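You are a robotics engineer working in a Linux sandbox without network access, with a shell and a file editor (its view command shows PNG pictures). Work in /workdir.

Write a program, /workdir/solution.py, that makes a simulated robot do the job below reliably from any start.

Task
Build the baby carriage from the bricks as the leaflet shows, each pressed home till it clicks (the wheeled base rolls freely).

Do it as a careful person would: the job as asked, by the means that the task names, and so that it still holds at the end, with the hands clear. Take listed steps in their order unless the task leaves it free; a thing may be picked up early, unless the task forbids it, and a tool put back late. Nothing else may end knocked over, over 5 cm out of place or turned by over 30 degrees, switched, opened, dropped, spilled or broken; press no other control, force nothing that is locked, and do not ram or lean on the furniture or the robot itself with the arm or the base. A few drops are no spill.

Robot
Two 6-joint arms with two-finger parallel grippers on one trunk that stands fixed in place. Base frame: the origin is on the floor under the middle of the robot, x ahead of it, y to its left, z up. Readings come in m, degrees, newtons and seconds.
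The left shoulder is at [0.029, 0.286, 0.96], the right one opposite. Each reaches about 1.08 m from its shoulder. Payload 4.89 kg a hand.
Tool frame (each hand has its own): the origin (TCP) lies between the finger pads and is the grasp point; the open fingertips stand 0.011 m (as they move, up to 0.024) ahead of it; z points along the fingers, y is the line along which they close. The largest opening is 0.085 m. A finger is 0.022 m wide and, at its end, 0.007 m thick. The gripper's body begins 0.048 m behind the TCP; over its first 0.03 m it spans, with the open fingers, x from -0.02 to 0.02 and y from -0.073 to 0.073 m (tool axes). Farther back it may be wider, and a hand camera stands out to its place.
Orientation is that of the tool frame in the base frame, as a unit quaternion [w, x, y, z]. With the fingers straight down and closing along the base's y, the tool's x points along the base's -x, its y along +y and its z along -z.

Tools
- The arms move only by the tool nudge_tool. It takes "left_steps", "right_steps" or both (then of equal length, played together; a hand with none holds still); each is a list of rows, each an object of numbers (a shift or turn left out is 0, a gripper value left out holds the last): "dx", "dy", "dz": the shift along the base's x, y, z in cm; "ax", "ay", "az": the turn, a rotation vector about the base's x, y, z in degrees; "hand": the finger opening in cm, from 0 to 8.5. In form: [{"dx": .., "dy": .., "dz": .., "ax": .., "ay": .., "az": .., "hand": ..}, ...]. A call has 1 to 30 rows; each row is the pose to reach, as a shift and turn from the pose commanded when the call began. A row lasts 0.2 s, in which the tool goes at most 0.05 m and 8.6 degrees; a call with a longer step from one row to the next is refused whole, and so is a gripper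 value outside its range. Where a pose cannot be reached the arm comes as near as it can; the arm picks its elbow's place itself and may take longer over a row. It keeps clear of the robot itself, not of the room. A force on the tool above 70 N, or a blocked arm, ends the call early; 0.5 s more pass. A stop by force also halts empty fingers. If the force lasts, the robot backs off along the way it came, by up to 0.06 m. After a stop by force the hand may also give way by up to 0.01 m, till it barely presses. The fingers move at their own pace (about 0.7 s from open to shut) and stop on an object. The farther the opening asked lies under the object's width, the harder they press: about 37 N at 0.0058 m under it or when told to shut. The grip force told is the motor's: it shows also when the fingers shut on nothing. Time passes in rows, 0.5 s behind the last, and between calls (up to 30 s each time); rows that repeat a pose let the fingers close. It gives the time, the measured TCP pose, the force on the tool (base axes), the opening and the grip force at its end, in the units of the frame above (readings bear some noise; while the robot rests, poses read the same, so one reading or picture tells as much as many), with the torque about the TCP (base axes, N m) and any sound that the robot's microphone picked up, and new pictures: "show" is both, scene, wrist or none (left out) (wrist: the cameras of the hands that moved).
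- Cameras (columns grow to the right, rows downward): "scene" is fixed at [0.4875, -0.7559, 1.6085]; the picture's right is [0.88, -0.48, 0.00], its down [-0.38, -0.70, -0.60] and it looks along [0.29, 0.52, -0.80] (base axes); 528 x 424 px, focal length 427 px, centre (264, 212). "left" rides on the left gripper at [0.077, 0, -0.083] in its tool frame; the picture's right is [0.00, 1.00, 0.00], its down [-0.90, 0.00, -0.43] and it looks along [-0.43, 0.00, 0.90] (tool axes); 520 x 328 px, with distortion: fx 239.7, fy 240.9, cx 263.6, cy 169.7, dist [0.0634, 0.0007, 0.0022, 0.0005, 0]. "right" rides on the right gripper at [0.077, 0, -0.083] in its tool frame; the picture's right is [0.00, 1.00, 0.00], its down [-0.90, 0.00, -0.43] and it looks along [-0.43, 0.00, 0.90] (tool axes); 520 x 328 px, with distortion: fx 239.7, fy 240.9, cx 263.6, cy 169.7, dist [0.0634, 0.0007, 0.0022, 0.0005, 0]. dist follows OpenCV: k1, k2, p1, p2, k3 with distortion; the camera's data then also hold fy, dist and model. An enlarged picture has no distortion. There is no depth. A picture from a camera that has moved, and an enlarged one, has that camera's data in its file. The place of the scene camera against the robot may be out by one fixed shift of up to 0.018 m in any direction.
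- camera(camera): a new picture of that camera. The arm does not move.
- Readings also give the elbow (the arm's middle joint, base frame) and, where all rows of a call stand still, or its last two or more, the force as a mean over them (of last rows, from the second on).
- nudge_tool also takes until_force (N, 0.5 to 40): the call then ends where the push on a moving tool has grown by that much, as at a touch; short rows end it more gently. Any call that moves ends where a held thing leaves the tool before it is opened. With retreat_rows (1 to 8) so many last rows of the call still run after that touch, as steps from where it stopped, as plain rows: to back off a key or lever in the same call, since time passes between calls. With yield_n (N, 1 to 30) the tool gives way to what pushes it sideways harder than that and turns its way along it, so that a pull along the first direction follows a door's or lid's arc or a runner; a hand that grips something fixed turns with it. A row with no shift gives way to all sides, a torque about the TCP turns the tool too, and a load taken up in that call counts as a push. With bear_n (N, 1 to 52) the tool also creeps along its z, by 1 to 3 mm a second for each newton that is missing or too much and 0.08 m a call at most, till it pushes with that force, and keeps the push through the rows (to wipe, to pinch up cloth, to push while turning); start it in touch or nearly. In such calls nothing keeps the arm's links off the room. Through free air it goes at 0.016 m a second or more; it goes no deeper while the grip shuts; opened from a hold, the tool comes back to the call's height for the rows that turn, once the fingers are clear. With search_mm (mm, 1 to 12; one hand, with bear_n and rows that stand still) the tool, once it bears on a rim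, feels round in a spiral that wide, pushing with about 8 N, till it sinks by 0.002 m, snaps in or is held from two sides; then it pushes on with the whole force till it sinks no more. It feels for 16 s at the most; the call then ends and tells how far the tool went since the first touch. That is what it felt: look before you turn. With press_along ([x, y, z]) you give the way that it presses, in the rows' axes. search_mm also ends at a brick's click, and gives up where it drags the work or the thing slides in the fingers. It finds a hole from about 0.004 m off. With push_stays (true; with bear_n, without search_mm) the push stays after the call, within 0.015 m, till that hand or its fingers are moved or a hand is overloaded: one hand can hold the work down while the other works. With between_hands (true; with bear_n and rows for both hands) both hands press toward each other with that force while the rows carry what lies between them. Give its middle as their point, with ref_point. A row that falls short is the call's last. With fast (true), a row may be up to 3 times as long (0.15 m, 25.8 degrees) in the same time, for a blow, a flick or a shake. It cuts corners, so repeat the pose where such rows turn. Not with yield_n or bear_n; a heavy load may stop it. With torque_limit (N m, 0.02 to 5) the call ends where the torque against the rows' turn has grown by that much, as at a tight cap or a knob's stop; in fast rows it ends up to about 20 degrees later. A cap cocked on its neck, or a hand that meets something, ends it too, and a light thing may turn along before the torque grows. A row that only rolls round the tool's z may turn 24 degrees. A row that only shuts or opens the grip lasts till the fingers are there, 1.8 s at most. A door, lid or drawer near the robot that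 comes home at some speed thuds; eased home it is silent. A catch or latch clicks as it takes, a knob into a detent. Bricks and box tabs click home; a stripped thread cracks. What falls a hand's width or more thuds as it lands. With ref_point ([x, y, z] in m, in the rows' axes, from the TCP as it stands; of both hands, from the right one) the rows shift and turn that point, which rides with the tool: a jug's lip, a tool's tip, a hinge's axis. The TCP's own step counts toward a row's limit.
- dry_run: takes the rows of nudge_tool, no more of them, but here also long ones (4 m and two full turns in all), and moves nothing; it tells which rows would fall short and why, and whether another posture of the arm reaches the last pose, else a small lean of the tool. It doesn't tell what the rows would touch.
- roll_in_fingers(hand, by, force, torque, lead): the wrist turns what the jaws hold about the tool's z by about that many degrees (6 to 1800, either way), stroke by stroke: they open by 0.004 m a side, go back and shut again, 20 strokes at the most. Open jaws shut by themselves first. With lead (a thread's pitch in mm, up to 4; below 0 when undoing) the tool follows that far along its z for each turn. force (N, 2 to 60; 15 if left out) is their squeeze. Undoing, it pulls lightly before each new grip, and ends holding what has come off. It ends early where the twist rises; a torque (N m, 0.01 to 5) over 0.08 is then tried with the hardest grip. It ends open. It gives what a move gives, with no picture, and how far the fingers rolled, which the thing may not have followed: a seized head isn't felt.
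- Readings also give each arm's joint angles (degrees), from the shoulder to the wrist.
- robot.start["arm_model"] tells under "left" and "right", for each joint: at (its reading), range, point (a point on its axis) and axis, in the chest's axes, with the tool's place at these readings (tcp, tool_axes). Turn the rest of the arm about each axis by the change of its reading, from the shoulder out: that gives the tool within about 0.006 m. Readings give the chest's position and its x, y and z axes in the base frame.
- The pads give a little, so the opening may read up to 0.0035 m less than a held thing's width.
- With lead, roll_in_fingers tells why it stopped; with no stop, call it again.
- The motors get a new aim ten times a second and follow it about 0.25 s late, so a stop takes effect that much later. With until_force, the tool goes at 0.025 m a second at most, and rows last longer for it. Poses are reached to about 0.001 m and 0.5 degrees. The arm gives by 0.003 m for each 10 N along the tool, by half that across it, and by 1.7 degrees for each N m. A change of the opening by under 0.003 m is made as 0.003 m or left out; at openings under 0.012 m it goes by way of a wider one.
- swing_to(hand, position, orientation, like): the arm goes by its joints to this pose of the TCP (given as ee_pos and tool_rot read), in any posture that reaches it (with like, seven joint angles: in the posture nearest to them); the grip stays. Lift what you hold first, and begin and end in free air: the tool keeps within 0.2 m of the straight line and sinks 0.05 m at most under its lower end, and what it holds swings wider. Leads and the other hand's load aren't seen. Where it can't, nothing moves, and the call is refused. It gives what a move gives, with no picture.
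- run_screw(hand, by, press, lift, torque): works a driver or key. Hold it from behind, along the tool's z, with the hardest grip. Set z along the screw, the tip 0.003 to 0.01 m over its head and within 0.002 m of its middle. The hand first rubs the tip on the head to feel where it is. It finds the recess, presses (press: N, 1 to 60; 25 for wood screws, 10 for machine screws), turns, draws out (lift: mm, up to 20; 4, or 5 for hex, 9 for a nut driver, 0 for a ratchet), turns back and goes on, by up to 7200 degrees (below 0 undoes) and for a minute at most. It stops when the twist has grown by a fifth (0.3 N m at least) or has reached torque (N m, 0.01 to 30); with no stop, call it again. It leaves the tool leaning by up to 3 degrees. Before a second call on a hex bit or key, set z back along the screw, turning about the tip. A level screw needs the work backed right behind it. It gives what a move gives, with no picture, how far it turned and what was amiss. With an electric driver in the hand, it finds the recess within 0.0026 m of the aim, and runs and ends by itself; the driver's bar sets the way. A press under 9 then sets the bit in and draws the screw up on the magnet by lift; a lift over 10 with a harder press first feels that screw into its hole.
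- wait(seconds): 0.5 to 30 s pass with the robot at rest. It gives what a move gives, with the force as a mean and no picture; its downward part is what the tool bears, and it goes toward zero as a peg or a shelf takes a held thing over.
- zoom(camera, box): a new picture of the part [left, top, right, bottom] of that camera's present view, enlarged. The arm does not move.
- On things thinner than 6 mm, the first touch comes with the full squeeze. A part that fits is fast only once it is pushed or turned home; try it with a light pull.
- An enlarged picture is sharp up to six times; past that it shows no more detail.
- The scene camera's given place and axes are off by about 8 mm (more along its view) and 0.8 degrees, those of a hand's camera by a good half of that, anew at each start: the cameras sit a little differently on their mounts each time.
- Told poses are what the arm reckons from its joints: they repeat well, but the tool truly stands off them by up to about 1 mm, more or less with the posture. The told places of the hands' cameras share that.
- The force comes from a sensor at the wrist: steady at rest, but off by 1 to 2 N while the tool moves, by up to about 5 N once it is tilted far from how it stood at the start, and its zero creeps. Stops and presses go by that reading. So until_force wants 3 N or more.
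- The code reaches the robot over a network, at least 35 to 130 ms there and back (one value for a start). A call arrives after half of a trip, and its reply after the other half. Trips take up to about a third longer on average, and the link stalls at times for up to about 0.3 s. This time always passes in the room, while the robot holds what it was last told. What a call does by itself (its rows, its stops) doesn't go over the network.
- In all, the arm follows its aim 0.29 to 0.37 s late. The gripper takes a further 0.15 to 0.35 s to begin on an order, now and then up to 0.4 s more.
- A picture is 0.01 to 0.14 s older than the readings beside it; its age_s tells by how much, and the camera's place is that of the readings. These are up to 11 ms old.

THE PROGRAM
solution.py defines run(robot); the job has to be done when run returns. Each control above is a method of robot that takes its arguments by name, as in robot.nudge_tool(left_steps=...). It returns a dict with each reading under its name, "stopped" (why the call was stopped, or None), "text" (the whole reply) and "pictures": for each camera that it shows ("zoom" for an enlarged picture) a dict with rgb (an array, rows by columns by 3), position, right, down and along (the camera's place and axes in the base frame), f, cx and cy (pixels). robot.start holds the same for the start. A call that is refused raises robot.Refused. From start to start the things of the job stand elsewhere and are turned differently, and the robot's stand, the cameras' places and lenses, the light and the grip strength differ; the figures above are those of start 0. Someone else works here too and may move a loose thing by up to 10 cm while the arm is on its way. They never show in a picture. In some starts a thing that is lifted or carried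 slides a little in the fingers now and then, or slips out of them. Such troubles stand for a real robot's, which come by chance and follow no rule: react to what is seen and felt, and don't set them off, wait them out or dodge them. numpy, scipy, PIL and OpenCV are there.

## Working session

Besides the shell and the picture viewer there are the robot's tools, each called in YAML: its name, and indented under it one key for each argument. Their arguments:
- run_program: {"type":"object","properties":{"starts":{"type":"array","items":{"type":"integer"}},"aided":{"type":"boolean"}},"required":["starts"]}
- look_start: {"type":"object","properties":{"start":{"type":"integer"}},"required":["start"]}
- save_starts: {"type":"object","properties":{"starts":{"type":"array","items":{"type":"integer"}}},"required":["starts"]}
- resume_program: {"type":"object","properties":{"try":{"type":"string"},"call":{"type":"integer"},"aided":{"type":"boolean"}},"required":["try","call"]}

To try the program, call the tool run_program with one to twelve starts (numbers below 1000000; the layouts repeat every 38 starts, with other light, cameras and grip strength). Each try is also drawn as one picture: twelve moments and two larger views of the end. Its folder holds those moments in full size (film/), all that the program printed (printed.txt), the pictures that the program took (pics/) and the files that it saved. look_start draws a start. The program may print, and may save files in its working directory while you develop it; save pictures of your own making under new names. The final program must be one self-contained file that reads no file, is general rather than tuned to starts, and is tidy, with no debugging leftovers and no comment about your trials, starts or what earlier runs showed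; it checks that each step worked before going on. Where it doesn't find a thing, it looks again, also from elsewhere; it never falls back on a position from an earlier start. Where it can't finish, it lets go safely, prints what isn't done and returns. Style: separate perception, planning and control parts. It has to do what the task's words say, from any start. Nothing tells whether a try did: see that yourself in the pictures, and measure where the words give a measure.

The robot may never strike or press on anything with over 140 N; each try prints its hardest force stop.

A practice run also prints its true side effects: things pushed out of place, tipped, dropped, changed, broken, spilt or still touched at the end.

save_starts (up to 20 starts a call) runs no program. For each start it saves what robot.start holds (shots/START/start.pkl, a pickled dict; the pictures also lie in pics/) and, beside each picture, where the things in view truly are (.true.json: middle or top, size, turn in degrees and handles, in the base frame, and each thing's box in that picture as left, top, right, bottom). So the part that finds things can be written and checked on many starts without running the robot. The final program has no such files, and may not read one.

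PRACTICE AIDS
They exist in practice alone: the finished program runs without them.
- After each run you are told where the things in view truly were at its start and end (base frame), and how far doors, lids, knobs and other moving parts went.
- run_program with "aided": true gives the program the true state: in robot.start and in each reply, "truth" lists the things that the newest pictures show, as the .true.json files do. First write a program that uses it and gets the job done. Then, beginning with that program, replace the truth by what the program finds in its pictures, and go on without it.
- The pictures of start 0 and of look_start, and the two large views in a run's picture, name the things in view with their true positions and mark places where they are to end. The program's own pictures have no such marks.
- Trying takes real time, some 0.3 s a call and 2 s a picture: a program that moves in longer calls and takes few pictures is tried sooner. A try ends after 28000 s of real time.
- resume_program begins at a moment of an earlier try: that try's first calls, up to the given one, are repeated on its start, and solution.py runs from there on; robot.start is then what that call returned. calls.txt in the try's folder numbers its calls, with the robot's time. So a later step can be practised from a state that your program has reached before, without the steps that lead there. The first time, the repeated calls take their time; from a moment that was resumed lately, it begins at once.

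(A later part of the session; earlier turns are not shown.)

```bash
cd /workdir && wc -l src/*.py dev/*.py && cat src/a_head.py src/b_model.py
```

```text
   148 src/a_head.py
   250 src/b_model.py
   211 src/c_fit.py
   386 src/d_find.py
    85 src/e_reach.py
   350 src/f_plan.py
    92 src/g_arm.py
   442 src/h_job.py
     7 dev/build.py
    20 dev/e1.py
    23 dev/e2.py
    15 dev/e3.py
    40 dev/e4.py
    38 dev/e5.py
    22 dev/e6.py
    36 dev/e7.py
    11 dev/e8.py
    15 dev/e9.py
     5 dev/ed.py
    30 dev/explib.py
    17 dev/mosaic.py
    14 dev/rep.py
    17 dev/sheet.py
  1964 dev/sol.py
    15 dev/t1.py
     9 dev/t10.py
    14 dev/t11.py
     9 dev/t12.py
    31 dev/t2.py
    12 dev/t20.py
    19 dev/t21.py
    31 dev/t3.py
    16 dev/t4.py
    17 dev/t5.py
     5 dev/t6.py
    36 dev/t7.py
    13 dev/t8.py
    30 dev/t9.py
    13 dev/tab.py
    28 dev/top.py
    47 dev/util.py
    16 dev/v1.py
    18 dev/v3.py
    62 dev/wrap.py
  4679 total
"""Builds the brick baby carriage of the leaflet with a two-armed robot.

The file has five parts: geometry, the model (parts, leaflet, hand), perception,
planning and control.  Lengths are in metres, angles in degrees, and a pose is a
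4 x 4 matrix.  A part's own frame has its origin in the middle of its underside,
x along its length and z up through its studs.
"""
import contextlib
import functools
import itertools
from dataclasses import dataclass

import cv2
import numpy as np
from scipy.optimize import least_squares
from scipy.spatial import ConvexHull
from scipy.spatial.transform import Rotation

# =============================================================================
# Geometry
# =============================================================================

MM = 0.001


def make_pose(position=(0, 0, 0), turn=(0, 0, 0)):
    """The pose with this position and this rotation vector."""
    pose = np.eye(4)
    pose[:3, :3] = cv2.Rodrigues(np.radians(np.asarray(turn, float)))[0]
    pose[:3, 3] = position
    return pose


def level_pose(x, y, z, yaw=0.0):
    return make_pose((x, y, z), (0, 0, yaw))


def shifted(pose, shift):
    moved = pose.copy()
    moved[:3, 3] += shift
    return moved


def inverse(pose):
    result = np.eye(4)
    result[:3, :3] = pose[:3, :3].T
    result[:3, 3] = -pose[:3, :3].T @ pose[:3, 3]
    return result


def transform(pose, points):
    return np.asarray(points) @ pose[:3, :3].T + pose[:3, 3]


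def turn_of(pose):
    return Rotation.from_matrix(pose[:3, :3]).as_rotvec(degrees=True)


def yaw_of(pose):
    return np.degrees(np.arctan2(pose[1, 0], pose[0, 0]))


def lean_of(pose):
    """The angle between the pose's z and the vertical."""
    return np.degrees(np.arccos(np.clip(pose[2, 2], -1, 1)))


def wrap(angle, period=360.0):
    return (angle + period / 2) % period - period / 2


def heading(yaw):
    return np.array([np.cos(np.radians(yaw)), np.sin(np.radians(yaw)), 0.0])


def flat_distance(a, b):
    return float(np.hypot(*(a[:2, 3] - b[:2, 3])))


def span(limit, step):
    """Evenly spaced values from -limit to limit, zero among them."""
    count = int(round(limit / step))
    return np.arange(-count, count + 1) * step


@dataclass(frozen=True)
class Box:
    pose: np.ndarray
    half: np.ndarray

    @staticmethod
    def between(low, high):
        low, high = np.minimum(low, high), np.maximum(low, high)
        return Box(make_pose((low + high) / 2), (high - low) / 2)

    def moved(self, pose):
        return Box(pose @ self.pose, self.half)

    def grown(self, margin):
        return Box(self.pose, self.half + margin)

    def corners(self):
        return transform(self.pose, np.array(list(itertools.product((-1, 1), repeat=3))) * self.half)

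    def planes(self):
        """Rows (normal, offset) with normal . point <= offset inside the box."""
        normals = np.vstack([self.pose[:3, :3].T, -self.pose[:3, :3].T])
        return np.c_[normals, normals @ self.pose[:3, 3] + np.tile(self.half, 2)]


def box_gaps(first, second):
    """For each pair of boxes from the two lists, the widest gap along a separating axis."""
    axes_a = np.array([box.pose[:3, :3].T for box in first])[:, None]
    axes_b = np.array([box.pose[:3, :3].T for box in second])[None]
    axes_a, axes_b = np.broadcast_arrays(axes_a, axes_b)
    crosses = np.cross(axes_a[:, :, :, None], axes_b[:, :, None]).reshape(len(first), len(second), 9, 3)
    crosses /= np.maximum(np.linalg.norm(crosses, axis=-1, keepdims=True), 1e-6)
    axes = np.concatenate([axes_a, axes_b, crosses], axis=2)
    apart = np.array([box.pose[:3, 3] for box in first])[:, None] - [box.pose[:3, 3] for box in second]
    half_a = np.array([box.half for box in first])[:, None, None]
    half_b = np.array([box.half for box in second])[None, :, None]
    gaps = (np.abs(axes @ apart[..., None])[..., 0]
            - (np.abs(axes @ axes_a.swapaxes(-1, -2)) * half_a).sum(-1)
            - (np.abs(axes @ axes_b.swapaxes(-1, -2)) * half_b).sum(-1))
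    return np.where(np.linalg.norm(axes, axis=-1) > 0.5, gaps, -np.inf).max(-1)


def clearance(first, second):
    return float(box_gaps(first, second).min()) if first and second else np.inf


def moved_planes(pose, planes):
    normals = planes[:, :3] @ pose[:3, :3].T
    return np.c_[normals, planes[:, 3] + normals @ pose[:3, 3]]


def hidden(points, eye, solids):
    """Which points have one of the convex solids between them and the eye."""
    covered = np.zeros(len(points), bool)
    for planes in solids:
        at_point = points @ planes[:, :3].T - planes[:, 3] + 0.2 * MM
        at_eye = planes[:, :3] @ eye - planes[:, 3] + 0.2 * MM
        crossing = at_point / (at_point - at_eye + 1e-12)
        enter = np.where(at_point > 0, np.where(at_eye > 0, 2.0, crossing), 0.0).max(1)
        leave = np.where((at_point <= 0) & (at_eye > 0), crossing, 1.0).min(1)
        covered |= enter < leave
    return covered


# =============================================================================
# The model: parts, leaflet and hand
# =============================================================================

PITCH = 16 * MM
PLAY = 0.5 * MM
BRICK_HEIGHT = 19.2 * MM
PLATE_HEIGHT = 6.4 * MM
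SLOPE_LIP = 7.2 * MM
STUD_HEIGHT = 4.2 * MM
STUD_RADIUS = 4.62 * MM
HOLE_RADIUS = 2.9 * MM
DECK_HEIGHT = 32 * MM
DECK_THICKNESS = 9.6 * MM
WHEEL_RADIUS = 14.5 * MM
WHEEL_BASE = 131 * MM
WHEEL_SPAN = (34 * MM, 45 * MM)
EDGE_SPACING = 1.5 * MM
WORK_AREA = (0.5, 1.15, 0.85)


@dataclass(frozen=True)
class Wireframe:
    """Points on the edges of a thing, the edges' directions there, and the solids that hide some."""
    points: np.ndarray
    tangents: np.ndarray
    on_stud: np.ndarray
    solids: tuple = ()

    def moved(self, pose):
        return Wireframe(transform(pose, self.points), self.tangents @ pose[:3, :3].T, self.on_stud,
                         tuple(moved_planes(pose, planes) for planes in self.solids))

    def only(self, chosen):
        return Wireframe(self.points[chosen], self.tangents[chosen], self.on_stud[chosen], self.solids)

    @staticmethod
    def joined(frames):
        return Wireframe(np.vstack([frame.points for frame in frames]),
                         np.vstack([frame.tangents for frame in frames]),
                         np.hstack([frame.on_stud for frame in frames]),
                         tuple(planes for frame in frames for planes in frame.solids))

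    @staticmethod
    def line(start, end, spacing=EDGE_SPACING):
        start, end = np.asarray(start, float), np.asarray(end, float)
        length = np.linalg.norm(end - start)
        count = max(2, int(length / spacing))
        share = (np.arange(count)[:, None] + 1) / (count + 1)
        return Wireframe(start + share * (end - start), np.tile((end - start) / length, (count, 1)),
                         np.zeros(count, bool))

    @staticmethod
    def circle(centre, radius, on_stud=False):
        """A level circle."""
        count = 4 * int(np.ceil(np.pi * radius / 2 / EDGE_SPACING))
        angle = 2 * np.pi * np.arange(count) / count
        outward = np.c_[np.cos(angle), np.sin(angle), np.zeros(count)]
        return Wireframe(centre + radius * outward, np.cross((0, 0, 1), outward), np.full(count, on_stud))

    @staticmethod
    def cylinder(foot, radius, height, sides):
        """The top rim and the solid of an upright cylinder."""
        angle = 2 * np.pi * np.arange(sides) / sides
        normals = np.c_[np.cos(angle), np.sin(angle), np.zeros(sides)]
        inner = radius * np.cos(np.pi / sides)
        planes = np.vstack([np.c_[normals, normals @ foot + inner],
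                            (0, 0, 1, foot[2] + height), (0, 0, -1, -foot[2])])
        rim = Wireframe.circle(foot + (0, 0, height), radius)
        return Wireframe(rim.points, rim.tangents, rim.on_stud, (planes,))

    @staticmethod
    def prism(profile, half_width):
        """A solid with this anticlockwise (x, z) profile, drawn out along y."""
        lines, planes = [], [(0, 1, 0, half_width), (0, -1, 0, half_width)]
        for (x0, z0), (x1, z1) in zip(profile, profile[1:] + profile[:1]):
            lines.append(Wireframe.line((x0, -half_width, z0), (x0, half_width, z0)))
            lines += [Wireframe.line((x0, y, z0), (x1, y, z1)) for y in (-half_width, half_width)]
            normal = np.array([z1 - z0, 0, x0 - x1]) / np.hypot(x1 - x0, z1 - z0)
            planes.append((*normal, normal @ (x0, 0, z0)))
        edges = Wireframe.joined(lines)
        return Wireframe(edges.points, edges.tangents, edges.on_stud, (np.array(planes),))

    @staticmethod
    def stud(foot):
        outside = Wireframe.cylinder(foot, STUD_RADIUS, STUD_HEIGHT, 8)
        both = Wireframe.joined([outside, Wireframe.circle(foot + (0, 0, STUD_HEIGHT), HOLE_RADIUS)])
        return Wireframe(both.points, both.tangents, ~both.on_stud, both.solids)


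class Kind:
    """A sort of part.  A slope has its studs at the -x end and falls toward +x."""

    def __init__(self, name, colour, columns, height=BRICK_HEIGHT, form="block"):
        self.name, self.colour, self.height, self.form = name, colour, height, form
        rows = 4 if form == "base" else 2
        self.length, self.width = columns * PITCH - PLAY, rows * PITCH - PLAY
        self.symmetry = 360 if form == "slope" else 90 if columns == rows else 180
        self.tip_height = 16 * MM if form == "base" else 1.2 * MM if height < BRICK_HEIGHT else 6.5 * MM
        self.studs = np.array([((column + 0.5 - columns / 2) * PITCH, (row + 0.5 - rows / 2) * PITCH, height)
                               for column in range(1 if form == "slope" else columns) for row in range(rows)])
        self.body = self._body()
        self.wireframe = Wireframe.joined([self.body] + [Wireframe.stud(foot) for foot in self.studs])
        self.boxes = self._boxes()
        self.corners = self.wireframe.points[ConvexHull(self.wireframe.points).vertices]

    def _body(self):
        end = self.length / 2
        if self.form == "round":
            return Wireframe.joined([Wireframe.cylinder(np.zeros(3), end, self.height, 24),
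                                     Wireframe.circle(np.zeros(3), end)])
        low = self.height - DECK_THICKNESS if self.form == "base" else 0.0
        front = [(end, SLOPE_LIP), (PITCH - end, self.height)] if self.form == "slope" else [(end, self.height)]
        return Wireframe.prism([(-end, low), (end, low), *front, (-end, self.height)], self.width / 2)

    def _boxes(self):
        end, side = self.length / 2, self.width / 2
        boxes = [Box.between(np.array([-end, -side, 0]), np.array([end, side, self.height + STUD_HEIGHT]))]
        if self.form == "base":
            for x, y in itertools.product((-1, 1), repeat=2):
                boxes.append(Box.between(np.array([x * WHEEL_BASE / 2 - WHEEL_RADIUS, y * WHEEL_SPAN[0], 0]),
                                         np.array([x * WHEEL_BASE / 2 + WHEEL_RADIUS, y * WHEEL_SPAN[1],
                                                   2 * WHEEL_RADIUS])))
        return boxes

    @property
    def middle(self):
        return np.array([0, 0, self.height / 2])


BASE = Kind("wheeled base", "grey", 10, DECK_HEIGHT, "base")
WHEELS = np.array([(x * WHEEL_BASE / 2, y * WHEEL_SPAN[1], 0) for x in (-1, 1) for y in (-1, 1)])
ORANGE = Kind("orange round brick", "orange", 2, form="round")
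RED = Kind("red 2x2 brick", "red", 2)
WHITE = Kind("white 2x6 plate", "white", 6, PLATE_HEIGHT)
BLUE = Kind("blue 2x4 brick", "blue", 4)
SKY = Kind("light blue 2x2 brick", "sky", 2)
YELLOW = Kind("yellow 2x4 brick", "yellow", 4)
PINK = Kind("pink 2x2 plate", "pink", 2, PLATE_HEIGHT)
GREEN_4 = Kind("green 2x4 brick", "green", 4)
GREEN_3 = Kind("green 2x3 brick", "green", 3)
SLOPE_2 = Kind("green 2x2 slope", "green", 2, form="slope")
SLOPE_3 = Kind("green 2x3 slope", "green", 3, form="slope")
BLACK = Kind("black 2x4 brick", "black", 4)


@dataclass(frozen=True)
class Slot:
    """Where the leaflet puts a part: its middle lies `column` studs from the handle's end of the base."""
    step: int
    kind: Kind
    column: float
    bricks_below: int
    plates_below: int
    yaw: float = 0.0

    @property
    def inward(self):
        """How far toward the carriage's middle the part is pressed, so that the push falls on its support."""
        return 4 * MM if abs(self.column - 5) > 2.2 else 0.0

    def abuts(self, other):
        level = (self.bricks_below, self.plates_below) == (other.bricks_below, other.plates_below)
        return level and abs(self.column - other.column) * PITCH < (self.kind.length + other.kind.length) / 2 + 2 * MM

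    @property
    def pose(self):
        height = DECK_HEIGHT + self.bricks_below * BRICK_HEIGHT + self.plates_below * PLATE_HEIGHT
        return level_pose((self.column - 5) * PITCH, 0, height, self.yaw)


LEAFLET_STEPS = (
    Slot(2, ORANGE, 1, 0, 0), Slot(2, RED, 4, 0, 0), Slot(2, RED, 8, 0, 0),
    Slot(3, WHITE, 6, 1, 0),
    Slot(4, BLUE, 4, 1, 1), Slot(4, BLUE, 8, 1, 1),
    Slot(5, YELLOW, 6, 2, 1), Slot(5, SKY, 3, 2, 1), Slot(5, SKY, 9, 2, 1),
    Slot(6, PINK, 5, 3, 1), Slot(6, RED, 3, 3, 1), Slot(6, GREEN_4, 8, 3, 1),
    Slot(7, GREEN_3, 6.5, 4, 1), Slot(7, SLOPE_2, 9, 4, 1), Slot(7, RED, 2, 4, 1),
    Slot(8, SLOPE_3, 7.5, 5, 1), Slot(8, BLACK, 2, 5, 1, yaw=90),
)


def studs_under(slot):
    """How many studs go into the part of this slot."""
    feet = np.vstack([BASE.studs] + [transform(other.pose, other.kind.studs) for other in LEAFLET_STEPS])
    local = np.abs(transform(inverse(slot.pose), feet))
    return int((local < (slot.kind.length / 2, slot.kind.width / 2, 1 * MM)).all(1).sum())


@functools.cache
def carriage_wireframe(slots):
    """The base with the parts of these slots on it, without the studs that they cover."""
    members = [(BASE, np.eye(4))] + [(slot.kind, slot.pose) for slot in slots]
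    bodies = [kind.body.moved(pose) for kind, pose in members]
    feet = np.vstack([transform(pose, kind.studs) for kind, pose in members])
    solids = [planes for body in bodies for planes in body.solids]
    bare = [foot for foot in feet
            if not any((planes[:, :3] @ (foot + (0, 0, 2 * MM)) < planes[:, 3]).all() for planes in solids)]
    return Wireframe.joined(bodies + [Wireframe.stud(foot) for foot in bare])


def carriage_boxes(base, slots):
    return [box.moved(base) for box in BASE.boxes] + [slot.kind.boxes[0].moved(base @ slot.pose) for slot in slots]


# The leaflet is a card on a wedge.  Its frame is at the middle of its foot, with x pointing behind it.
CARD_WIDTH, CARD_HEIGHT, CARD_MARGIN = 0.42, 0.297, 8.4 * MM
CARD = make_pose((0, 0, 2 * MM), (0, 30, 0))
LEAFLET_BOX = Box.between(np.array([0, -CARD_WIDTH / 2, -0.01]),
                          np.array([0.14, CARD_WIDTH / 2, CARD_HEIGHT])).moved(CARD)
LEAFLET_CORNERS = np.array([(x, y, z) for y in (-CARD_WIDTH / 2, CARD_WIDTH / 2)
                            for x, z in ((0, 0), (0.15, 0), (0.15, 0.26))])


def leaflet_wireframe():
    """The foot and the lower sides of the card and of the frame printed on it."""
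    lines = []
    for margin in (0, CARD_MARGIN):
        side = CARD_WIDTH / 2 - margin
        corners = [(0, -side, CARD_HEIGHT / 2), (0, -side, margin), (0, side, margin), (0, side, CARD_HEIGHT / 2)]
        lines += [Wireframe.line(start, end, 8 * MM) for start, end in zip(corners, corners[1:])]
    return Wireframe.joined(lines).moved(CARD)


FULL_OPENING = 85 * MM
CAMERA_PLACE = np.array([0.077, 0.0, -0.083])
CAMERA = make_pose(CAMERA_PLACE, (0, -25.4, 0)) @ make_pose(turn=(0, 0, 90))
CLEAR_SIGHT = np.array([-0.28, 0.0, 0.96])


def fingertip(opening):
    """How far the fingertips stand ahead of the grasp point."""
    return float(np.interp(opening / MM, (20, 32, 45, 55, 70, 85), (24.2, 23.8, 22.1, 19.9, 16.4, 11.1))) * MM


@functools.lru_cache(64)
def hand_boxes(opening):
    """The hand in the tool frame: the two pads first, then fingers, knuckles, body, camera and wrist."""
    inner, tip = opening / 2 / MM, fingertip(opening) / MM
    pairs = [((-11, inner, tip - 38), (11, inner + 7.5, tip)),
             ((-9, inner + 7, tip - 40), (9, inner + 13.5, tip - 5)),
             ((-15, inner - 2, tip - 58), (15, inner + 35, tip - 37)),
             ((-20, 0, -95), (20, min(76, inner + 49), tip - 58))]
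    spans = [((low[0], side * low[1], low[2]), (high[0], side * high[1], high[2]))
             for low, high in pairs for side in (1, -1)]
    spans += [((-56, -42, -150), (40, 42, -82)), ((40, -18, -120), (100, 18, -82)),
              ((-60, -60, -300), (60, 60, -150))]
    return [Box.between(np.array(low) * MM, np.array(high) * MM) for low, high in spans]
```

```bash
cd /workdir && cat src/c_fit.py src/d_find.py
```

```text
# =============================================================================
# Perception: fitting wireframes to pictures
# =============================================================================

LEVEL = np.array([1.0, 1.0, 0.0, 0.0, 0.0, 1e3])
UPRIGHT = np.array([1.0, 1.0, 1.0, 0.0, 0.0, 1e3])
FREE = np.array([1.0, 1.0, 1.0, 2.0, 2.0, 1e3])
GRIPPED = np.array([1.0, 1.0, 1.0, 0.5, 1e3, 2.0])


class View:
    """An enlarged picture from a hand camera.  `mount` corrects the camera's told pose."""

    def __init__(self, picture, tool, opening, mount):
        self.rgb = np.ascontiguousarray(picture["rgb"])
        self.focal = float(picture["f"])
        self.centre = np.array([picture["cx"], picture["cy"]], float) - 0.5
        self.size = np.array(self.rgb.shape[1::-1])
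        self.told = np.eye(4)
        axes = np.c_[picture["right"], picture["down"], picture["along"]]
        self.told[:3, :3] = Rotation.from_matrix(axes).as_matrix()
        self.told[:3, 3] = picture["position"]
        self.tool, self.opening, self.mount = tool, opening, mount
        self.smooth = cv2.GaussianBlur(self.rgb.astype(np.float32), (0, 0), 0.8)
        self.fields = {}

    @property
    def camera(self):
        return self.told @ self.mount

    @property
    def eye(self):
        return self.camera[:3, 3]

    def project(self, points):
        local = transform(inverse(self.camera), points)
        return self.centre + self.focal * local[..., :2] / np.maximum(local[..., 2:], 1e-3)

    def on_level(self, pixels, height):
        """Where the lines of sight through these pixels meet a level plane."""
        flat = (np.asarray(pixels, float) - self.centre) / self.focal
        rays = np.concatenate([flat, np.ones_like(flat[..., :1])], -1) @ self.camera[:3, :3].T
        return self.eye + rays * (height - self.eye[2]) / np.minimum(rays[..., 2:], -1e-3)

    def inside(self, pixels, border=0):
        return ((pixels >= border) & (pixels <= self.size - 1 - border)).all(-1)

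    def scale_at(self, point):
        """Pixels per metre at that point."""
        return self.focal / max(transform(inverse(self.camera), point)[2], 0.02)

    def hand_solids(self):
        return tuple(box.grown(1 * MM).moved(self.tool).planes() for box in hand_boxes(self.opening)[:8])

    def normals(self, frame):
        """The picture's unit normals of the edges of a wireframe in the base frame."""
        step = self.project(frame.points + 0.1 * MM * frame.tangents) - self.project(frame.points)
        return step[:, ::-1] * (1, -1) / np.maximum(np.linalg.norm(step, axis=1, keepdims=True), 1e-9)

    def directions(self, blur):
        blur = round(max(blur, 0.5) * 2) / 2
        if blur not in self.fields:
            self.fields[blur] = direction_field(self.smooth, blur)
        return self.fields[blur]


def direction_field(rgb, blur):
    """Per pixel, the direction across the edges about it as (cos, sin) of its double angle.

    The length is near 1 at a clean edge and near 0 on bare or muddled ground.
    """
    dx, dy = cv2.Scharr(rgb, -1, 1, 0, scale=1 / 32), cv2.Scharr(rgb, -1, 0, 1, scale=1 / 32)
    xx, yy, xy = (cv2.GaussianBlur(term.sum(2), (0, 0), blur) for term in (dx * dx, dy * dy, dx * dy))
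    energy = xx + yy
    floor = 3 * np.median(np.r_[energy[energy > 0], 0]) + 1.0
    return np.dstack([xx - yy, 2 * xy]) / (energy + floor)[..., None]


def visible_part(view, frame, pose, screens=()):
    """The wireframe's points that the view shows at this pose, with other solids in the way."""
    world = transform(pose, frame.points)
    seen = view.inside(view.project(world), 3)
    eye = transform(inverse(pose), view.eye)
    seen[seen] = ~hidden(frame.points[seen], eye, frame.solids)
    seen[seen] = ~hidden(world[seen], view.eye, tuple(screens) + view.hand_solids())
    return frame.only(seen)


def edge_support(view, frame, poses, blur):
    """For each pose and point of a wireframe, from -1 to 1, whether the picture has such an edge there."""
    poses = np.asarray(poses).reshape(-1, 4, 4)
    field = view.directions(blur)
    local = inverse(view.camera) @ poses
    rotation = local[:, :3, :3].swapaxes(1, 2).astype(np.float32)
    points = frame.points.astype(np.float32) @ rotation + local[:, None, :3, 3].astype(np.float32)
    tangents = frame.tangents.astype(np.float32) @ rotation
    flat = points[..., :2] / np.maximum(points[..., 2:], 1e-3)
    along = tangents[..., :2] - flat * tangents[..., 2:]
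    pixels = np.rint(view.centre + view.focal * flat).astype(np.int32)
    found = field[np.clip(pixels[..., 1], 0, view.size[1] - 1), np.clip(pixels[..., 0], 0, view.size[0] - 1)]
    x, y = along[..., 0], along[..., 1]
    support = ((y * y - x * x) * found[..., 0] - 2 * x * y * found[..., 1]) / (x * x + y * y + 1e-9)
    return support * view.inside(pixels)


def best_pose(view, frame, poses, slack, most_points=400):
    """Of many poses, the one whose edges the picture shows best, each edge within about `slack`."""
    frame = frame.only(slice(None, None, 1 + len(frame.points) // most_points))
    blur = slack * view.scale_at(poses[0][:3, 3]) / 2
    scores = np.hstack([edge_support(view, frame, poses[first:first + 1000], blur).sum(1)
                        for first in range(0, len(poses), 1000)])
    return poses[int(np.argmax(scores))]


def poses_about(pose, shifts, turns, pivot=(0, 0, 0)):
    """The pose, turned about its point `pivot` by each of the turns and moved by each of the shifts."""
    about = transform(pose, pivot)
    turned = np.array([make_pose(about, turn) @ shifted(pose, -about) for turn in turns])
    poses = np.repeat(turned[None], len(shifts), 0)
    poses[:, :, :3, 3] += np.asarray(shifts)[:, None]
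    return poses.reshape(-1, 4, 4)


def edge_offsets(view, frame, reach):
    """From each point of a wireframe in the base frame, the way to the edge near it: normals, pixels, weights."""
    pixels, normals = view.project(frame.points), view.normals(frame)
    steps = span(reach + 1.5, 0.5)
    samples = pixels[:, None] + steps[:, None] * normals[:, None]
    profile = 0
    for side in (-1.0, 0.0, 1.0):
        at = (samples + side * normals[:, None, ::-1] * (1, -1)).astype(np.float32)
        profile += cv2.remap(view.smooth, at, None, cv2.INTER_CUBIC, borderMode=cv2.BORDER_REPLICATE) / 3
    slope = np.linalg.norm(profile[:, 2:] - profile[:, :-2], axis=2)
    before, peak, after = slope[:, :-2], slope[:, 1:-1], slope[:, 2:]
    merit = np.where((peak >= before) & (peak > after), peak * np.exp(-0.5 * (steps[2:-2] / reach) ** 2), 0)
    rows, best = np.arange(len(pixels)), merit.argmax(1)
    before, peak, after = before[rows, best], peak[rows, best], after[rows, best]
    offsets = steps[2:-2][best] + 0.25 * (after - before) / np.maximum(2 * peak - before - after, 1e-6)
    weights = np.where(merit[rows, best] > 0, peak ** 2 / (peak ** 2 + 6.0 ** 2), 0)
    return normals, offsets, weights


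def motion_rows(view, points, normals, about):
    """How the points move along their normals, in pixels, per shift (m) and turn (rad) about a point."""
    camera = view.camera
    local = transform(inverse(camera), points)
    depth = local[:, 2:]
    pull = view.focal / depth * np.c_[normals, -(normals * local[:, :2] / depth).sum(1)] @ camera[:3, :3].T
    return np.c_[pull, np.cross(points - about, pull)]


def robust_weights(offsets, weights, reach):
    return weights / (1 + (offsets / max(reach / 3, 0.5)) ** 2)


def refine(view, frame, pose, freedom, reaches=(1.2, 0.8, 0.6, 0.5, 0.4, 0.4), axes=np.eye(3)):
    """Pulls a wireframe onto the picture's edges.

    `freedom` tells how far it may be off along and about the axes (m, degrees); `reaches` tell how
    far from each point its edge is sought, in mm, round after round.
    """
    if len(frame.points) < 12:
        return pose
    spread = np.r_[freedom[:3], np.radians(freedom[3:])]
    both = np.kron(np.eye(2), axes)
    stiffness = both @ np.diag(1 / np.maximum(spread, 1e-6) ** 2) @ both.T
    gone = np.zeros(6)
    for reach in reaches:
        placed = frame.moved(pose)
        about = placed.points.mean(0) if freedom[2] > 0 else pose[:3, 3]
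        reach = max(reach * MM * view.scale_at(about), 1.5)
        normals, offsets, weights = edge_offsets(view, placed, reach)
        rows = motion_rows(view, placed.points, normals, about)
        step = np.zeros(6)
        for _ in range(3):
            trust = robust_weights(offsets - rows @ step, weights, reach) * 0.2
            step = np.linalg.solve(rows.T @ (rows * trust[:, None]) + stiffness,
                                   rows.T @ (offsets * trust) - stiffness @ gone)
        gone += step
        pose = make_pose(about + step[:3], np.degrees(step[3:])) @ shifted(pose, -about)
    return pose


def agreement(view, frame, pose):
    """How well, from 0 to 1, the picture shows the visible part of a wireframe at this pose."""
    if len(frame.points) < 12:
        return 0.0
    return float(edge_support(view, frame, pose, 0.2 * MM * view.scale_at(pose[:3, 3])).mean())


def solve_mount(kind, sightings, table=None):
    """The camera's offset on its mount, from (view, fitted pose) pairs of one part that lies still.

    Returns the offset, the part's pose and the misfit of each pair.  `table` is the table's height, if felt.
    """
    marks = kind.studs[[0, 1, -2, -1]]
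    seen = [transform(inverse(view.camera) @ pose, marks) for view, pose in sightings]
    first = sightings[0][1]

    def misfits(values):
        mount, pose = make_pose(values[:3], values[3:6]), level_pose(*values[6:])
        return np.array([transform(view.told @ mount, points) - transform(pose, marks)
                         for (view, _), points in zip(sightings, seen)])

    def cost(values):
        return np.r_[misfits(values).ravel() / (0.5 * MM), values[:3] / (5 * MM), values[3:6] / 0.5,
                     0 if table is None else (values[8] - table) / (0.1 * MM)]

    values = least_squares(cost, np.r_[np.zeros(6), first[:3, 3], yaw_of(first)], x_scale="jac").x
    return make_pose(values[:3], values[3:6]), level_pose(*values[6:]), np.abs(misfits(values)).max((1, 2))


# =============================================================================
# Perception: finding parts and the leaflet
# =============================================================================

# The stretch of (redness, blueness) that each colour covers, with the table's colour at zero.
HUES = {
    "table": ((-0.008, 0.000), (0.015, -0.040)),
    "neutral": ((-0.020, 0.026), (-0.040, 0.070)),
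    "green": ((-0.060, -0.080), (-0.150, -0.220)),
    "yellow": ((0.070, -0.120), (0.150, -0.270)),
    "orange": ((0.180, -0.140), (0.350, -0.240)),
    "red": ((0.150, -0.060), (0.600, -0.200)),
    "pink": ((0.060, 0.045), (0.200, 0.005)),
    "sky": ((-0.090, 0.080), (-0.150, 0.180)),
    "blue": ((-0.070, 0.170), (-0.140, 0.330)),
}
CHART_STEP = 2 * MM
LEAST_AGREEMENT = 0.5


@dataclass(eq=False)
class Part:
    kind: Kind
    pose: np.ndarray
    evidence: float = 0.0

    @property
    def centre(self):
        return transform(self.pose, self.kind.middle)

    @property
    def corners(self):
        return transform(self.pose, self.kind.corners)

    @property
    def boxes(self):
        return [box.moved(self.pose) for box in self.kind.boxes]


def table_colour(rgb):
    """The bright, warm colour that fills most of the picture."""
    pixels = rgb[::3, ::3].reshape(-1, 3) + 1.0
    green, blue = pixels[:, 1] / pixels[:, 0], pixels[:, 2] / pixels[:, 0]
    warm = (green > 0.62) & (green < 1.1) & (blue > 0.58 * green) & (blue < 0.97 * green)
    if warm.sum() < 50:
        return np.median(pixels, 0)
    warm &= pixels[:, 1] >= np.percentile(pixels[warm, 1], 35)
    return np.median(pixels[warm & (np.abs(blue - np.percentile(blue[warm], 35, method="nearest")) < 0.06)], 0)


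def colour_maps(view):
    """For each colour of a part, how well each pixel has it, from 0 to 1."""
    relative = view.smooth / table_colour(view.smooth).astype(np.float32) + 0.08
    total = relative.sum(2)
    light = np.log(total / 3)
    redness = (relative[..., 0] - relative[..., 1]) / total
    blueness = relative[..., 2] / total - 1 / 3 - 0.05 * np.clip(light, -0.3, 0.5)
    distances = []
    for (x0, y0), (x1, y1) in HUES.values():
        x, y, dx, dy = redness - x0, 2 * (blueness - y0), x1 - x0, 2 * (y1 - y0)
        share = np.clip((x * dx + y * dy) / (dx * dx + dy * dy), 0, 1)
        distances.append(np.hypot(x - share * dx, y - share * dy))
    slack = np.maximum(0.3 * (np.hypot(redness, 2 * blueness) - 0.12), 1e-4)
    maps = dict(zip(HUES, np.clip(1 - (distances - np.min(distances, 0)) / slack, 0, 1)))
    dark = maps["table"] * (light < -1.1)
    maps["sky"], maps["blue"] = (np.maximum(maps["sky"], maps["blue"] * (light > -0.55)),
                                 np.maximum(maps["blue"], maps["sky"] * (light < -0.55)))
    maps["white"] = maps["neutral"] * (light > -0.45)
    maps["grey"] = np.maximum(maps["neutral"], dark)
    maps["black"] = np.maximum(maps["neutral"] * (light < -0.5), dark)
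    return maps


def outline_mask(view, corners):
    """The pixels within the outline of a convex thing."""
    inside = np.zeros(view.size[::-1], np.uint8)
    pixels = np.clip(view.project(corners), -10000, 10000)
    return cv2.fillConvexPoly(inside, cv2.convexHull(pixels.astype(np.int32)), 1) > 0


def open_ground(view, screens=()):
    """The pixels that show neither the hand nor one of these convex things, each given by its corners."""
    hand = [box.moved(view.tool).corners() for box in hand_boxes(view.opening)[:8]]
    return ~np.any([outline_mask(view, corners) for corners in hand + list(screens)], 0)


def chart(view, values, low, high, level, step):
    """A per-pixel map redrawn on a level rectangle, rows along y; zero where the view shows nothing."""
    x, y = np.meshgrid(np.arange(low[0], high[0], step), np.arange(low[1], high[1], step))
    pixels = view.project(np.dstack([x, y, np.full_like(x, level)])).astype(np.float32)
    return cv2.remap(values.astype(np.float32), np.clip(pixels, -9, 9999), None, cv2.INTER_LINEAR)


def outline_stencil(view, corners, centre, radius):
    """Weights that reward the outline of these corners, as seen on a chart at `centre`, and bare ground round it."""
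    flat = (view.on_level(view.project(corners), centre[2]) - centre)[:, :2] / CHART_STEP + radius
    inside = np.zeros((2 * radius + 1,) * 2, np.uint8)
    cv2.fillConvexPoly(inside, cv2.convexHull((flat * 16).astype(np.int32)), 1, shift=4)
    rim = cv2.dilate(inside, np.ones((5, 5), np.uint8)) - inside
    return ((inside - 0.5 * rim) / max(inside.sum(), 1)).astype(np.float32)


def outline_matches(view, mask, free, kind, rest, table):
    """Rough poses at which patches of the mask have the outline of a part that rests in this way."""
    corners = transform(rest, kind.corners)
    level = table + (corners[:, 2].min() + corners[:, 2].max()) / 2
    radius = int((np.linalg.norm(corners[:, :2], axis=1).max() + 25 * MM) / CHART_STEP)
    area = np.ptp(corners[:, 0]) * np.ptp(corners[:, 1])
    patches = cv2.morphologyEx((mask & free).astype(np.uint8), cv2.MORPH_OPEN, np.ones((3, 3), np.uint8))
    values = np.where(mask, 1.0, -1.0) * free
    for outline in cv2.findContours(patches, cv2.RETR_EXTERNAL, cv2.CHAIN_APPROX_SIMPLE)[0]:
        ground = view.on_level(outline[:, 0], level)
        low, high = ground.min(0), ground.max(0)
        share = cv2.contourArea(ground[:, :2].astype(np.float32)) / area
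        if share < 0.3 or (high - low).max() > 0.45 or low[0] > WORK_AREA[1] or high[0] < WORK_AREA[0]:
            continue
        centre = (low + high) / 2
        drawn = chart(view, values, low - radius * CHART_STEP, high + (radius + 1) * CHART_STEP, level, CHART_STEP)
        yaws = np.arange(0, 180, 6)
        scores = np.array([cv2.matchTemplate(drawn, outline_stencil(
            view, transform(level_pose(*centre[:2], table, yaw), corners), centre, radius), cv2.TM_CCORR)
            for yaw in yaws])
        for pose in peak_poses(scores, yaws, low, table, kind, min(4, 1 + int(share / 1.5)), 0.25):
            yield pose @ rest


def peak_poses(scores, yaws, low, table, kind, most, least_score):
    """The level poses at the highest peaks of a stack of charts, one chart for each yaw."""
    near = int(0.8 * kind.width / CHART_STEP)
    for _ in range(most):
        turn, row, column = np.unravel_index(scores.argmax(), scores.shape)
        if scores[turn, row, column] < least_score:
            return
        yield level_pose(low[0] + column * CHART_STEP, low[1] + row * CHART_STEP, table, yaws[turn])
        scores[:, max(row - near, 0):row + near + 1, max(column - near, 0):column + near + 1] = -1


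def stud_chart(view, free, low, high, level):
    """A level chart that is near 1 where the top of a stud shows, below 0 on other ground and 0 out of sight."""
    step = CHART_STEP / 2
    field = direction_field(chart(view, view.smooth, low, high, level, step), 0.5)
    x, y = np.meshgrid(span(6 * MM, step), span(6 * MM, step))
    ring = np.abs(np.hypot(x, y) - (STUD_RADIUS + HOLE_RADIUS) / 2) < 1.5 * MM
    angle = 2 * np.arctan2(y, x)
    rounds = sum(cv2.filter2D(field[..., axis], -1, wave(angle) * ring / ring.sum())
                 for axis, wave in enumerate((np.cos, np.sin)))
    spread = cv2.dilate(rounds, np.ones((5, 5), np.uint8))
    return (np.clip((spread - 0.25) / 0.3, -0.5, 1) * chart(view, free, low, high, level, step))[::2, ::2]


def stud_matches(view, free, kind, table):
    """Rough poses at which the view shows the studs of an upright part, whatever its colour."""
    level = table + kind.height + STUD_HEIGHT
    ground = view.on_level(np.array(list(itertools.product((0, 1), repeat=2))) * view.size, level)
    low = np.maximum(ground.min(0)[:2], (WORK_AREA[0], -WORK_AREA[2]))
    high = np.minimum(ground.max(0)[:2], WORK_AREA[1:])
    if (high - low).min() < kind.width:
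        return
    drawn = stud_chart(view, free, low, high, level).astype(np.float32)
    own = {tuple(stud) for stud in np.rint(kind.studs[:, :2] / MM)}
    round_about = {(x + dx * PITCH / MM, y + dy * PITCH / MM) for x, y in own
                   for dx, dy in ((1, 0), (-1, 0), (0, 1), (0, -1))} - own
    places = np.array([(x, y, 0) for x, y in [*own, *round_about]]) * MM
    weights = np.r_[np.ones(len(own)), np.full(len(round_about), -0.3)] / len(own)
    radius = int(np.linalg.norm(places, axis=1).max() / CHART_STEP) + 1
    yaws, scores = np.arange(0, 180, 3), []
    for yaw in yaws:
        cells = np.rint(transform(level_pose(0, 0, 0, yaw), places) / CHART_STEP).astype(int) + radius
        stencil = np.zeros((2 * radius + 1,) * 2, np.float32)
        stencil[cells[:, 1], cells[:, 0]] = weights
        scores.append(cv2.filter2D(drawn, -1, stencil, borderType=cv2.BORDER_CONSTANT))
    for pose in peak_poses(np.array(scores), yaws, low, table, kind, 1 if kind is BASE else 4, 0.4):
        yield from (pose @ level_pose(columns * PITCH, 0, 0) for columns in (0, -1, 1))


def upper_edges(frame, pose):
    """The edges of a wireframe at this pose that show from above, however it is turned."""
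    heights = transform(pose, frame.points)[:, 2]
    overhead = transform(inverse(pose), pose[:3, 3] + (0, 0, 1.0))
    level = np.abs(frame.tangents @ pose[2, :3]) < 0.9
    return frame.only((heights > heights.min() + 1 * MM) & level & ~hidden(frame.points, overhead, frame.solids))


def level_shifts(limit, step):
    return [(x, y, 0) for x in span(limit, step) for y in span(limit, step)]


def yaw_turns(yaws):
    return [(0, 0, yaw) for yaw in yaws]


def lock_part(view, kind, rough, height_known=True):
    """The part near a rough pose, with the evidence for it, or None."""
    if kind.length > 1.7 * kind.width:
        yaws = span(9, 1.5)
    else:
        yaws = np.arange(0, kind.symmetry if lean_of(rough) < 1 else 360, 5)
    poses = poses_about(rough, level_shifts(6 * MM, 1.5 * MM), yaw_turns(yaws), kind.middle)
    pose = best_pose(view, upper_edges(kind.wireframe, rough), poses, 1.5 * MM, 200)
    frame = visible_part(view, kind.wireframe, pose)
    if len(frame.points) < 30:
        return None
    sight = (pose[:3, 3] - view.eye) / (pose[2, 3] - view.eye[2])
    shifts = [depth * sight + shift for depth in span(0 if height_known else 12 * MM, 4 * MM)
              for shift in level_shifts(1.5 * MM, 0.75 * MM)]
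    pose = best_pose(view, frame, poses_about(pose, shifts, yaw_turns((-1, 0, 1)), kind.middle), 1 * MM, 300)
    pose = refine(view, frame, pose, LEVEL if height_known else UPRIGHT)
    score = agreement(view, frame, pose)
    if score < LEAST_AGREEMENT or view.inside(view.project(transform(pose, kind.wireframe.points))).mean() < 0.6:
        return None
    return Part(kind, pose, (score - 0.4) * len(frame.points))


def mean_over(view, values, part):
    """The mean of a per-pixel map within the part's outline."""
    inside = outline_mask(view, part.corners)
    return values[inside].sum() / max(inside.sum(), 1)


def sight_parts(view, kinds, table, screens=(), height_known=True):
    """Every reading of the view as a part of one of these kinds; readings may overlap."""
    colours, free = colour_maps(view), open_ground(view, screens)
    parts = []
    for kind in kinds:
        mask, roughs = colours[kind.colour] > 0, []
        if kind.colour in ("grey", "white", "black"):
            roughs += stud_matches(view, free, kind, table)
        if kind is not BASE:
            roughs += outline_matches(view, mask, free, kind, np.eye(4), table)
        for rough in roughs:
            part = mean_over(view, mask, Part(kind, rough)) > 0.3 and lock_part(view, kind, rough, height_known)
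            if part:
                part.evidence *= 0.5 + mean_over(view, colours[kind.colour], part) / 2
                parts.append(part)
    return parts


def overlap(first, second):
    return clearance(first.boxes[:1], second.boxes[:1]) < -6 * MM


def best_readings(parts):
    """Of readings that overlap, those with the most evidence."""
    chosen = []
    for part in sorted(parts, key=lambda part: -part.evidence):
        if not any(overlap(part, other) for other in chosen):
            chosen.append(part)
    return chosen


def find_leaflet(views, table):
    """The pose of the leaflet's foot, from its outline and its printed frame, or None."""
    def best(poses, frame, slack):
        scores = sum(np.hstack([edge_support(view, frame, poses[first:first + 5000], slack * view.scale_at(poses[0, :3, 3]))
                                .sum(1) for first in range(0, len(poses), 5000)]) for view in views)
        return poses[scores.argmax()], scores.max() / len(frame.points)

    outline = leaflet_wireframe()
    foot = outline.only(np.abs(outline.tangents[:, 1]) > 0.9).only(slice(None, None, 3))
    shifts = [(x, y, 0) for x in span(0.16, 4 * MM) for y in span(0.36, 0.09)]
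    pose, _ = best(poses_about(level_pose(1.02, 0, table), shifts, yaw_turns(span(36, 1.5))), foot, 2 * MM)
    shifts = [x * pose[:3, 0] + y * pose[:3, 1] for x in span(21 * MM, 3 * MM) for y in span(0.18, 3 * MM)]
    pose, _ = best(poses_about(pose, shifts, yaw_turns(span(2, 1))), outline, 2 * MM)
    pose, score = best(poses_about(pose, level_shifts(12 * MM, 1.5 * MM), yaw_turns(span(1, 0.5))), outline, 1 * MM)
    return pose if score > 0.25 else None


def find_held(view, kind, expected):
    """The pose of the part between the fingers, which may have slid from where it is expected, or None."""
    axes = view.tool[:3, :3]
    frame = visible_part(view, kind.wireframe, expected)
    shifts = [axes @ (x, 0, z) for x in span(10 * MM, 1 * MM) for z in span(8 * MM, 1 * MM)]
    pivot = transform(inverse(expected) @ view.tool, (0, 0, 12 * MM))
    pose = best_pose(view, frame, poses_about(expected, shifts, np.outer(span(18, 3), axes[:, 1]), pivot), 1 * MM, 250)
    for _ in range(2):
        frame = visible_part(view, kind.wireframe, pose)
        pose = refine(view, frame, pose, GRIPPED, axes=axes)
    return pose if agreement(view, frame, pose) > LEAST_AGREEMENT else None


def wheel_contrast(view, base, screens):
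    """How much darker the picture is at the wheels of a base at this pose than just before and behind them."""
    def brightness(offsets):
        points = transform(base, [(x + offset * MM, 0.93 * y, WHEEL_RADIUS) for x, y, _ in WHEELS for offset in offsets])
        pixels = view.project(points)
        x, y = pixels[view.inside(pixels) & ~hidden(points, view.eye, screens)].astype(int).T
        return view.smooth[y, x].mean() if len(x) >= len(offsets) else np.nan

    beside, at_wheels = brightness((-26, -23, -20, 20, 23, 26)), brightness((-10, -6, -2, 2, 6, 10))
    return float(np.nan_to_num((beside - at_wheels) / (beside + at_wheels + 1)))


def find_carriage(view, built, expected, slack, screens=()):
    """The pose of the base with these slots filled, near where it is expected, or None.

    Its studs look alike from column to column, so the wheels tell how far it has rolled.
    """
    whole = carriage_wireframe(tuple(built))

    def lock(rough, slack):
        frame = visible_part(view, whole, rough, screens)
        if len(frame.points) < 100:
            return rough
        poses = poses_about(rough, level_shifts(slack, 1 * MM), yaw_turns(span(slack / MM * 0.7, 1)))
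        return refine(view, frame, best_pose(view, frame, poses, 1 * MM), LEVEL)

    pose = lock(expected, slack)
    rolled = [pose @ level_pose(columns * PITCH, 0, 0) for columns in range(-3, 4)]
    contrasts = [wheel_contrast(view, base, tuple(screens) + view.hand_solids()) for base in rolled]
    if max(contrasts) > max(contrasts[3] + 0.25, 0.4):
        pose = lock(rolled[np.argmax(contrasts)], 3 * MM)
    frame = visible_part(view, whole, pose, screens)
    pose = refine(view, frame, pose, FREE)
    return pose if len(frame.points) > 100 and agreement(view, frame, pose) > LEAST_AGREEMENT else None


def slot_agreement(view, built, slot, base):
    """How well the view shows the part of this slot, one of those built, in its place."""
    screens = carriage_wireframe(tuple(other for other in built if other is not slot)).moved(base).solids
    frame = visible_part(view, slot.kind.wireframe, base @ slot.pose, screens)
    return agreement(view, frame, base @ slot.pose)


def search_carriage(view, built, last, screens=()):
    """The pose of a carriage that is up to 13 cm from where it last stood, found by its colours, or None."""
    colours = colour_maps(view)
    poses = poses_about(last, level_shifts(0.13, 6 * MM), yaw_turns(span(90, 5)))
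    members = [(BASE, np.eye(4))] + [(slot.kind, slot.pose) for slot in built]
    solids = carriage_wireframe(tuple(built)).solids[:len(members)]
    scores = np.zeros(len(poses))
    for kind, pose in members:
        tops, likeness = transform(pose, kind.studs), cv2.blur(colours[kind.colour].astype(np.float32), (5, 5))
        for top in tops[~hidden(tops + (0, 0, 1 * MM), np.array([0, 0, 10.0]), solids)]:
            pixels = view.project(poses[:, :3, :3] @ top + poses[:, :3, 3])
            x, y = np.clip(pixels, 0, view.size - 1).astype(int).T
            scores += likeness[y, x] * view.inside(pixels) * (1 if kind is BASE else 3)
    for _ in range(6):
        rough = poses[scores.argmax()]
        pose = find_carriage(view, built, rough, PITCH / 2, screens)
        if pose is not None:
            return pose
        scores[np.linalg.norm(poses - rough, axis=1)[:, [0, 3]] @ (0.1, 1) < 0.02] = 0
    return None


def nearest_turn(kind, pose, like):
    """Of the poses in which the part looks the same as in this one, the one turned most like another."""
    turns = [pose @ level_pose(0, 0, 0, turn) for turn in range(0, 360, kind.symmetry)]
    return max(turns, key=lambda turned: np.trace(turned[:3, :3].T @ like[:3, :3]))


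def same_part(part, readings, distance):
    """The nearest reading of the part's kind within this distance, turned like the part, or None."""
    found = min((other for other in readings if other.kind is part.kind), default=None,
                key=lambda other: flat_distance(other.pose, part.pose))
    if found is None or flat_distance(found.pose, part.pose) > distance:
        return None
    found.pose = nearest_turn(part.kind, found.pose, part.pose)
    return found


def sight_loose(view, scene, screens=()):
    """The readings of a view as parts that are still wanted and lie clear of the carriage."""
    kinds = dict.fromkeys(slot.kind for slot in scene.still_to_build())
    return [part for part in sight_parts(view, kinds, scene.table, scene.screens() + list(screens))
            if clearance(part.boxes, scene.carriage() + scene.leaflet_boxes()) > -5 * MM]


def update_loose(view, scene, screens=()):
    """Brings the scene's loose parts up to date as far as the view shows them."""
    free = open_ground(view, scene.screens() + list(screens))

    def in_sight(part):
        return view.inside(view.project(part.corners), 2).all() and mean_over(view, free, part) > 0.7

    unseen = [part for part in scene.loose if not in_sight(part)]
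    readings = sight_loose(view, scene, screens)
    for part in scene.loose:
        if part not in unseen and not same_part(part, readings, 5 * MM):
            readings += filter(None, [lock_part(view, part.kind, part.pose)])
    seen = [part for part in best_readings(readings)
            if in_sight(part) or view.inside(view.project(part.corners)).all()
            and not any(overlap(part, other) for other in unseen)]
    scene.loose = seen + [part for part in unseen if not any(overlap(part, other) for other in seen)]
```

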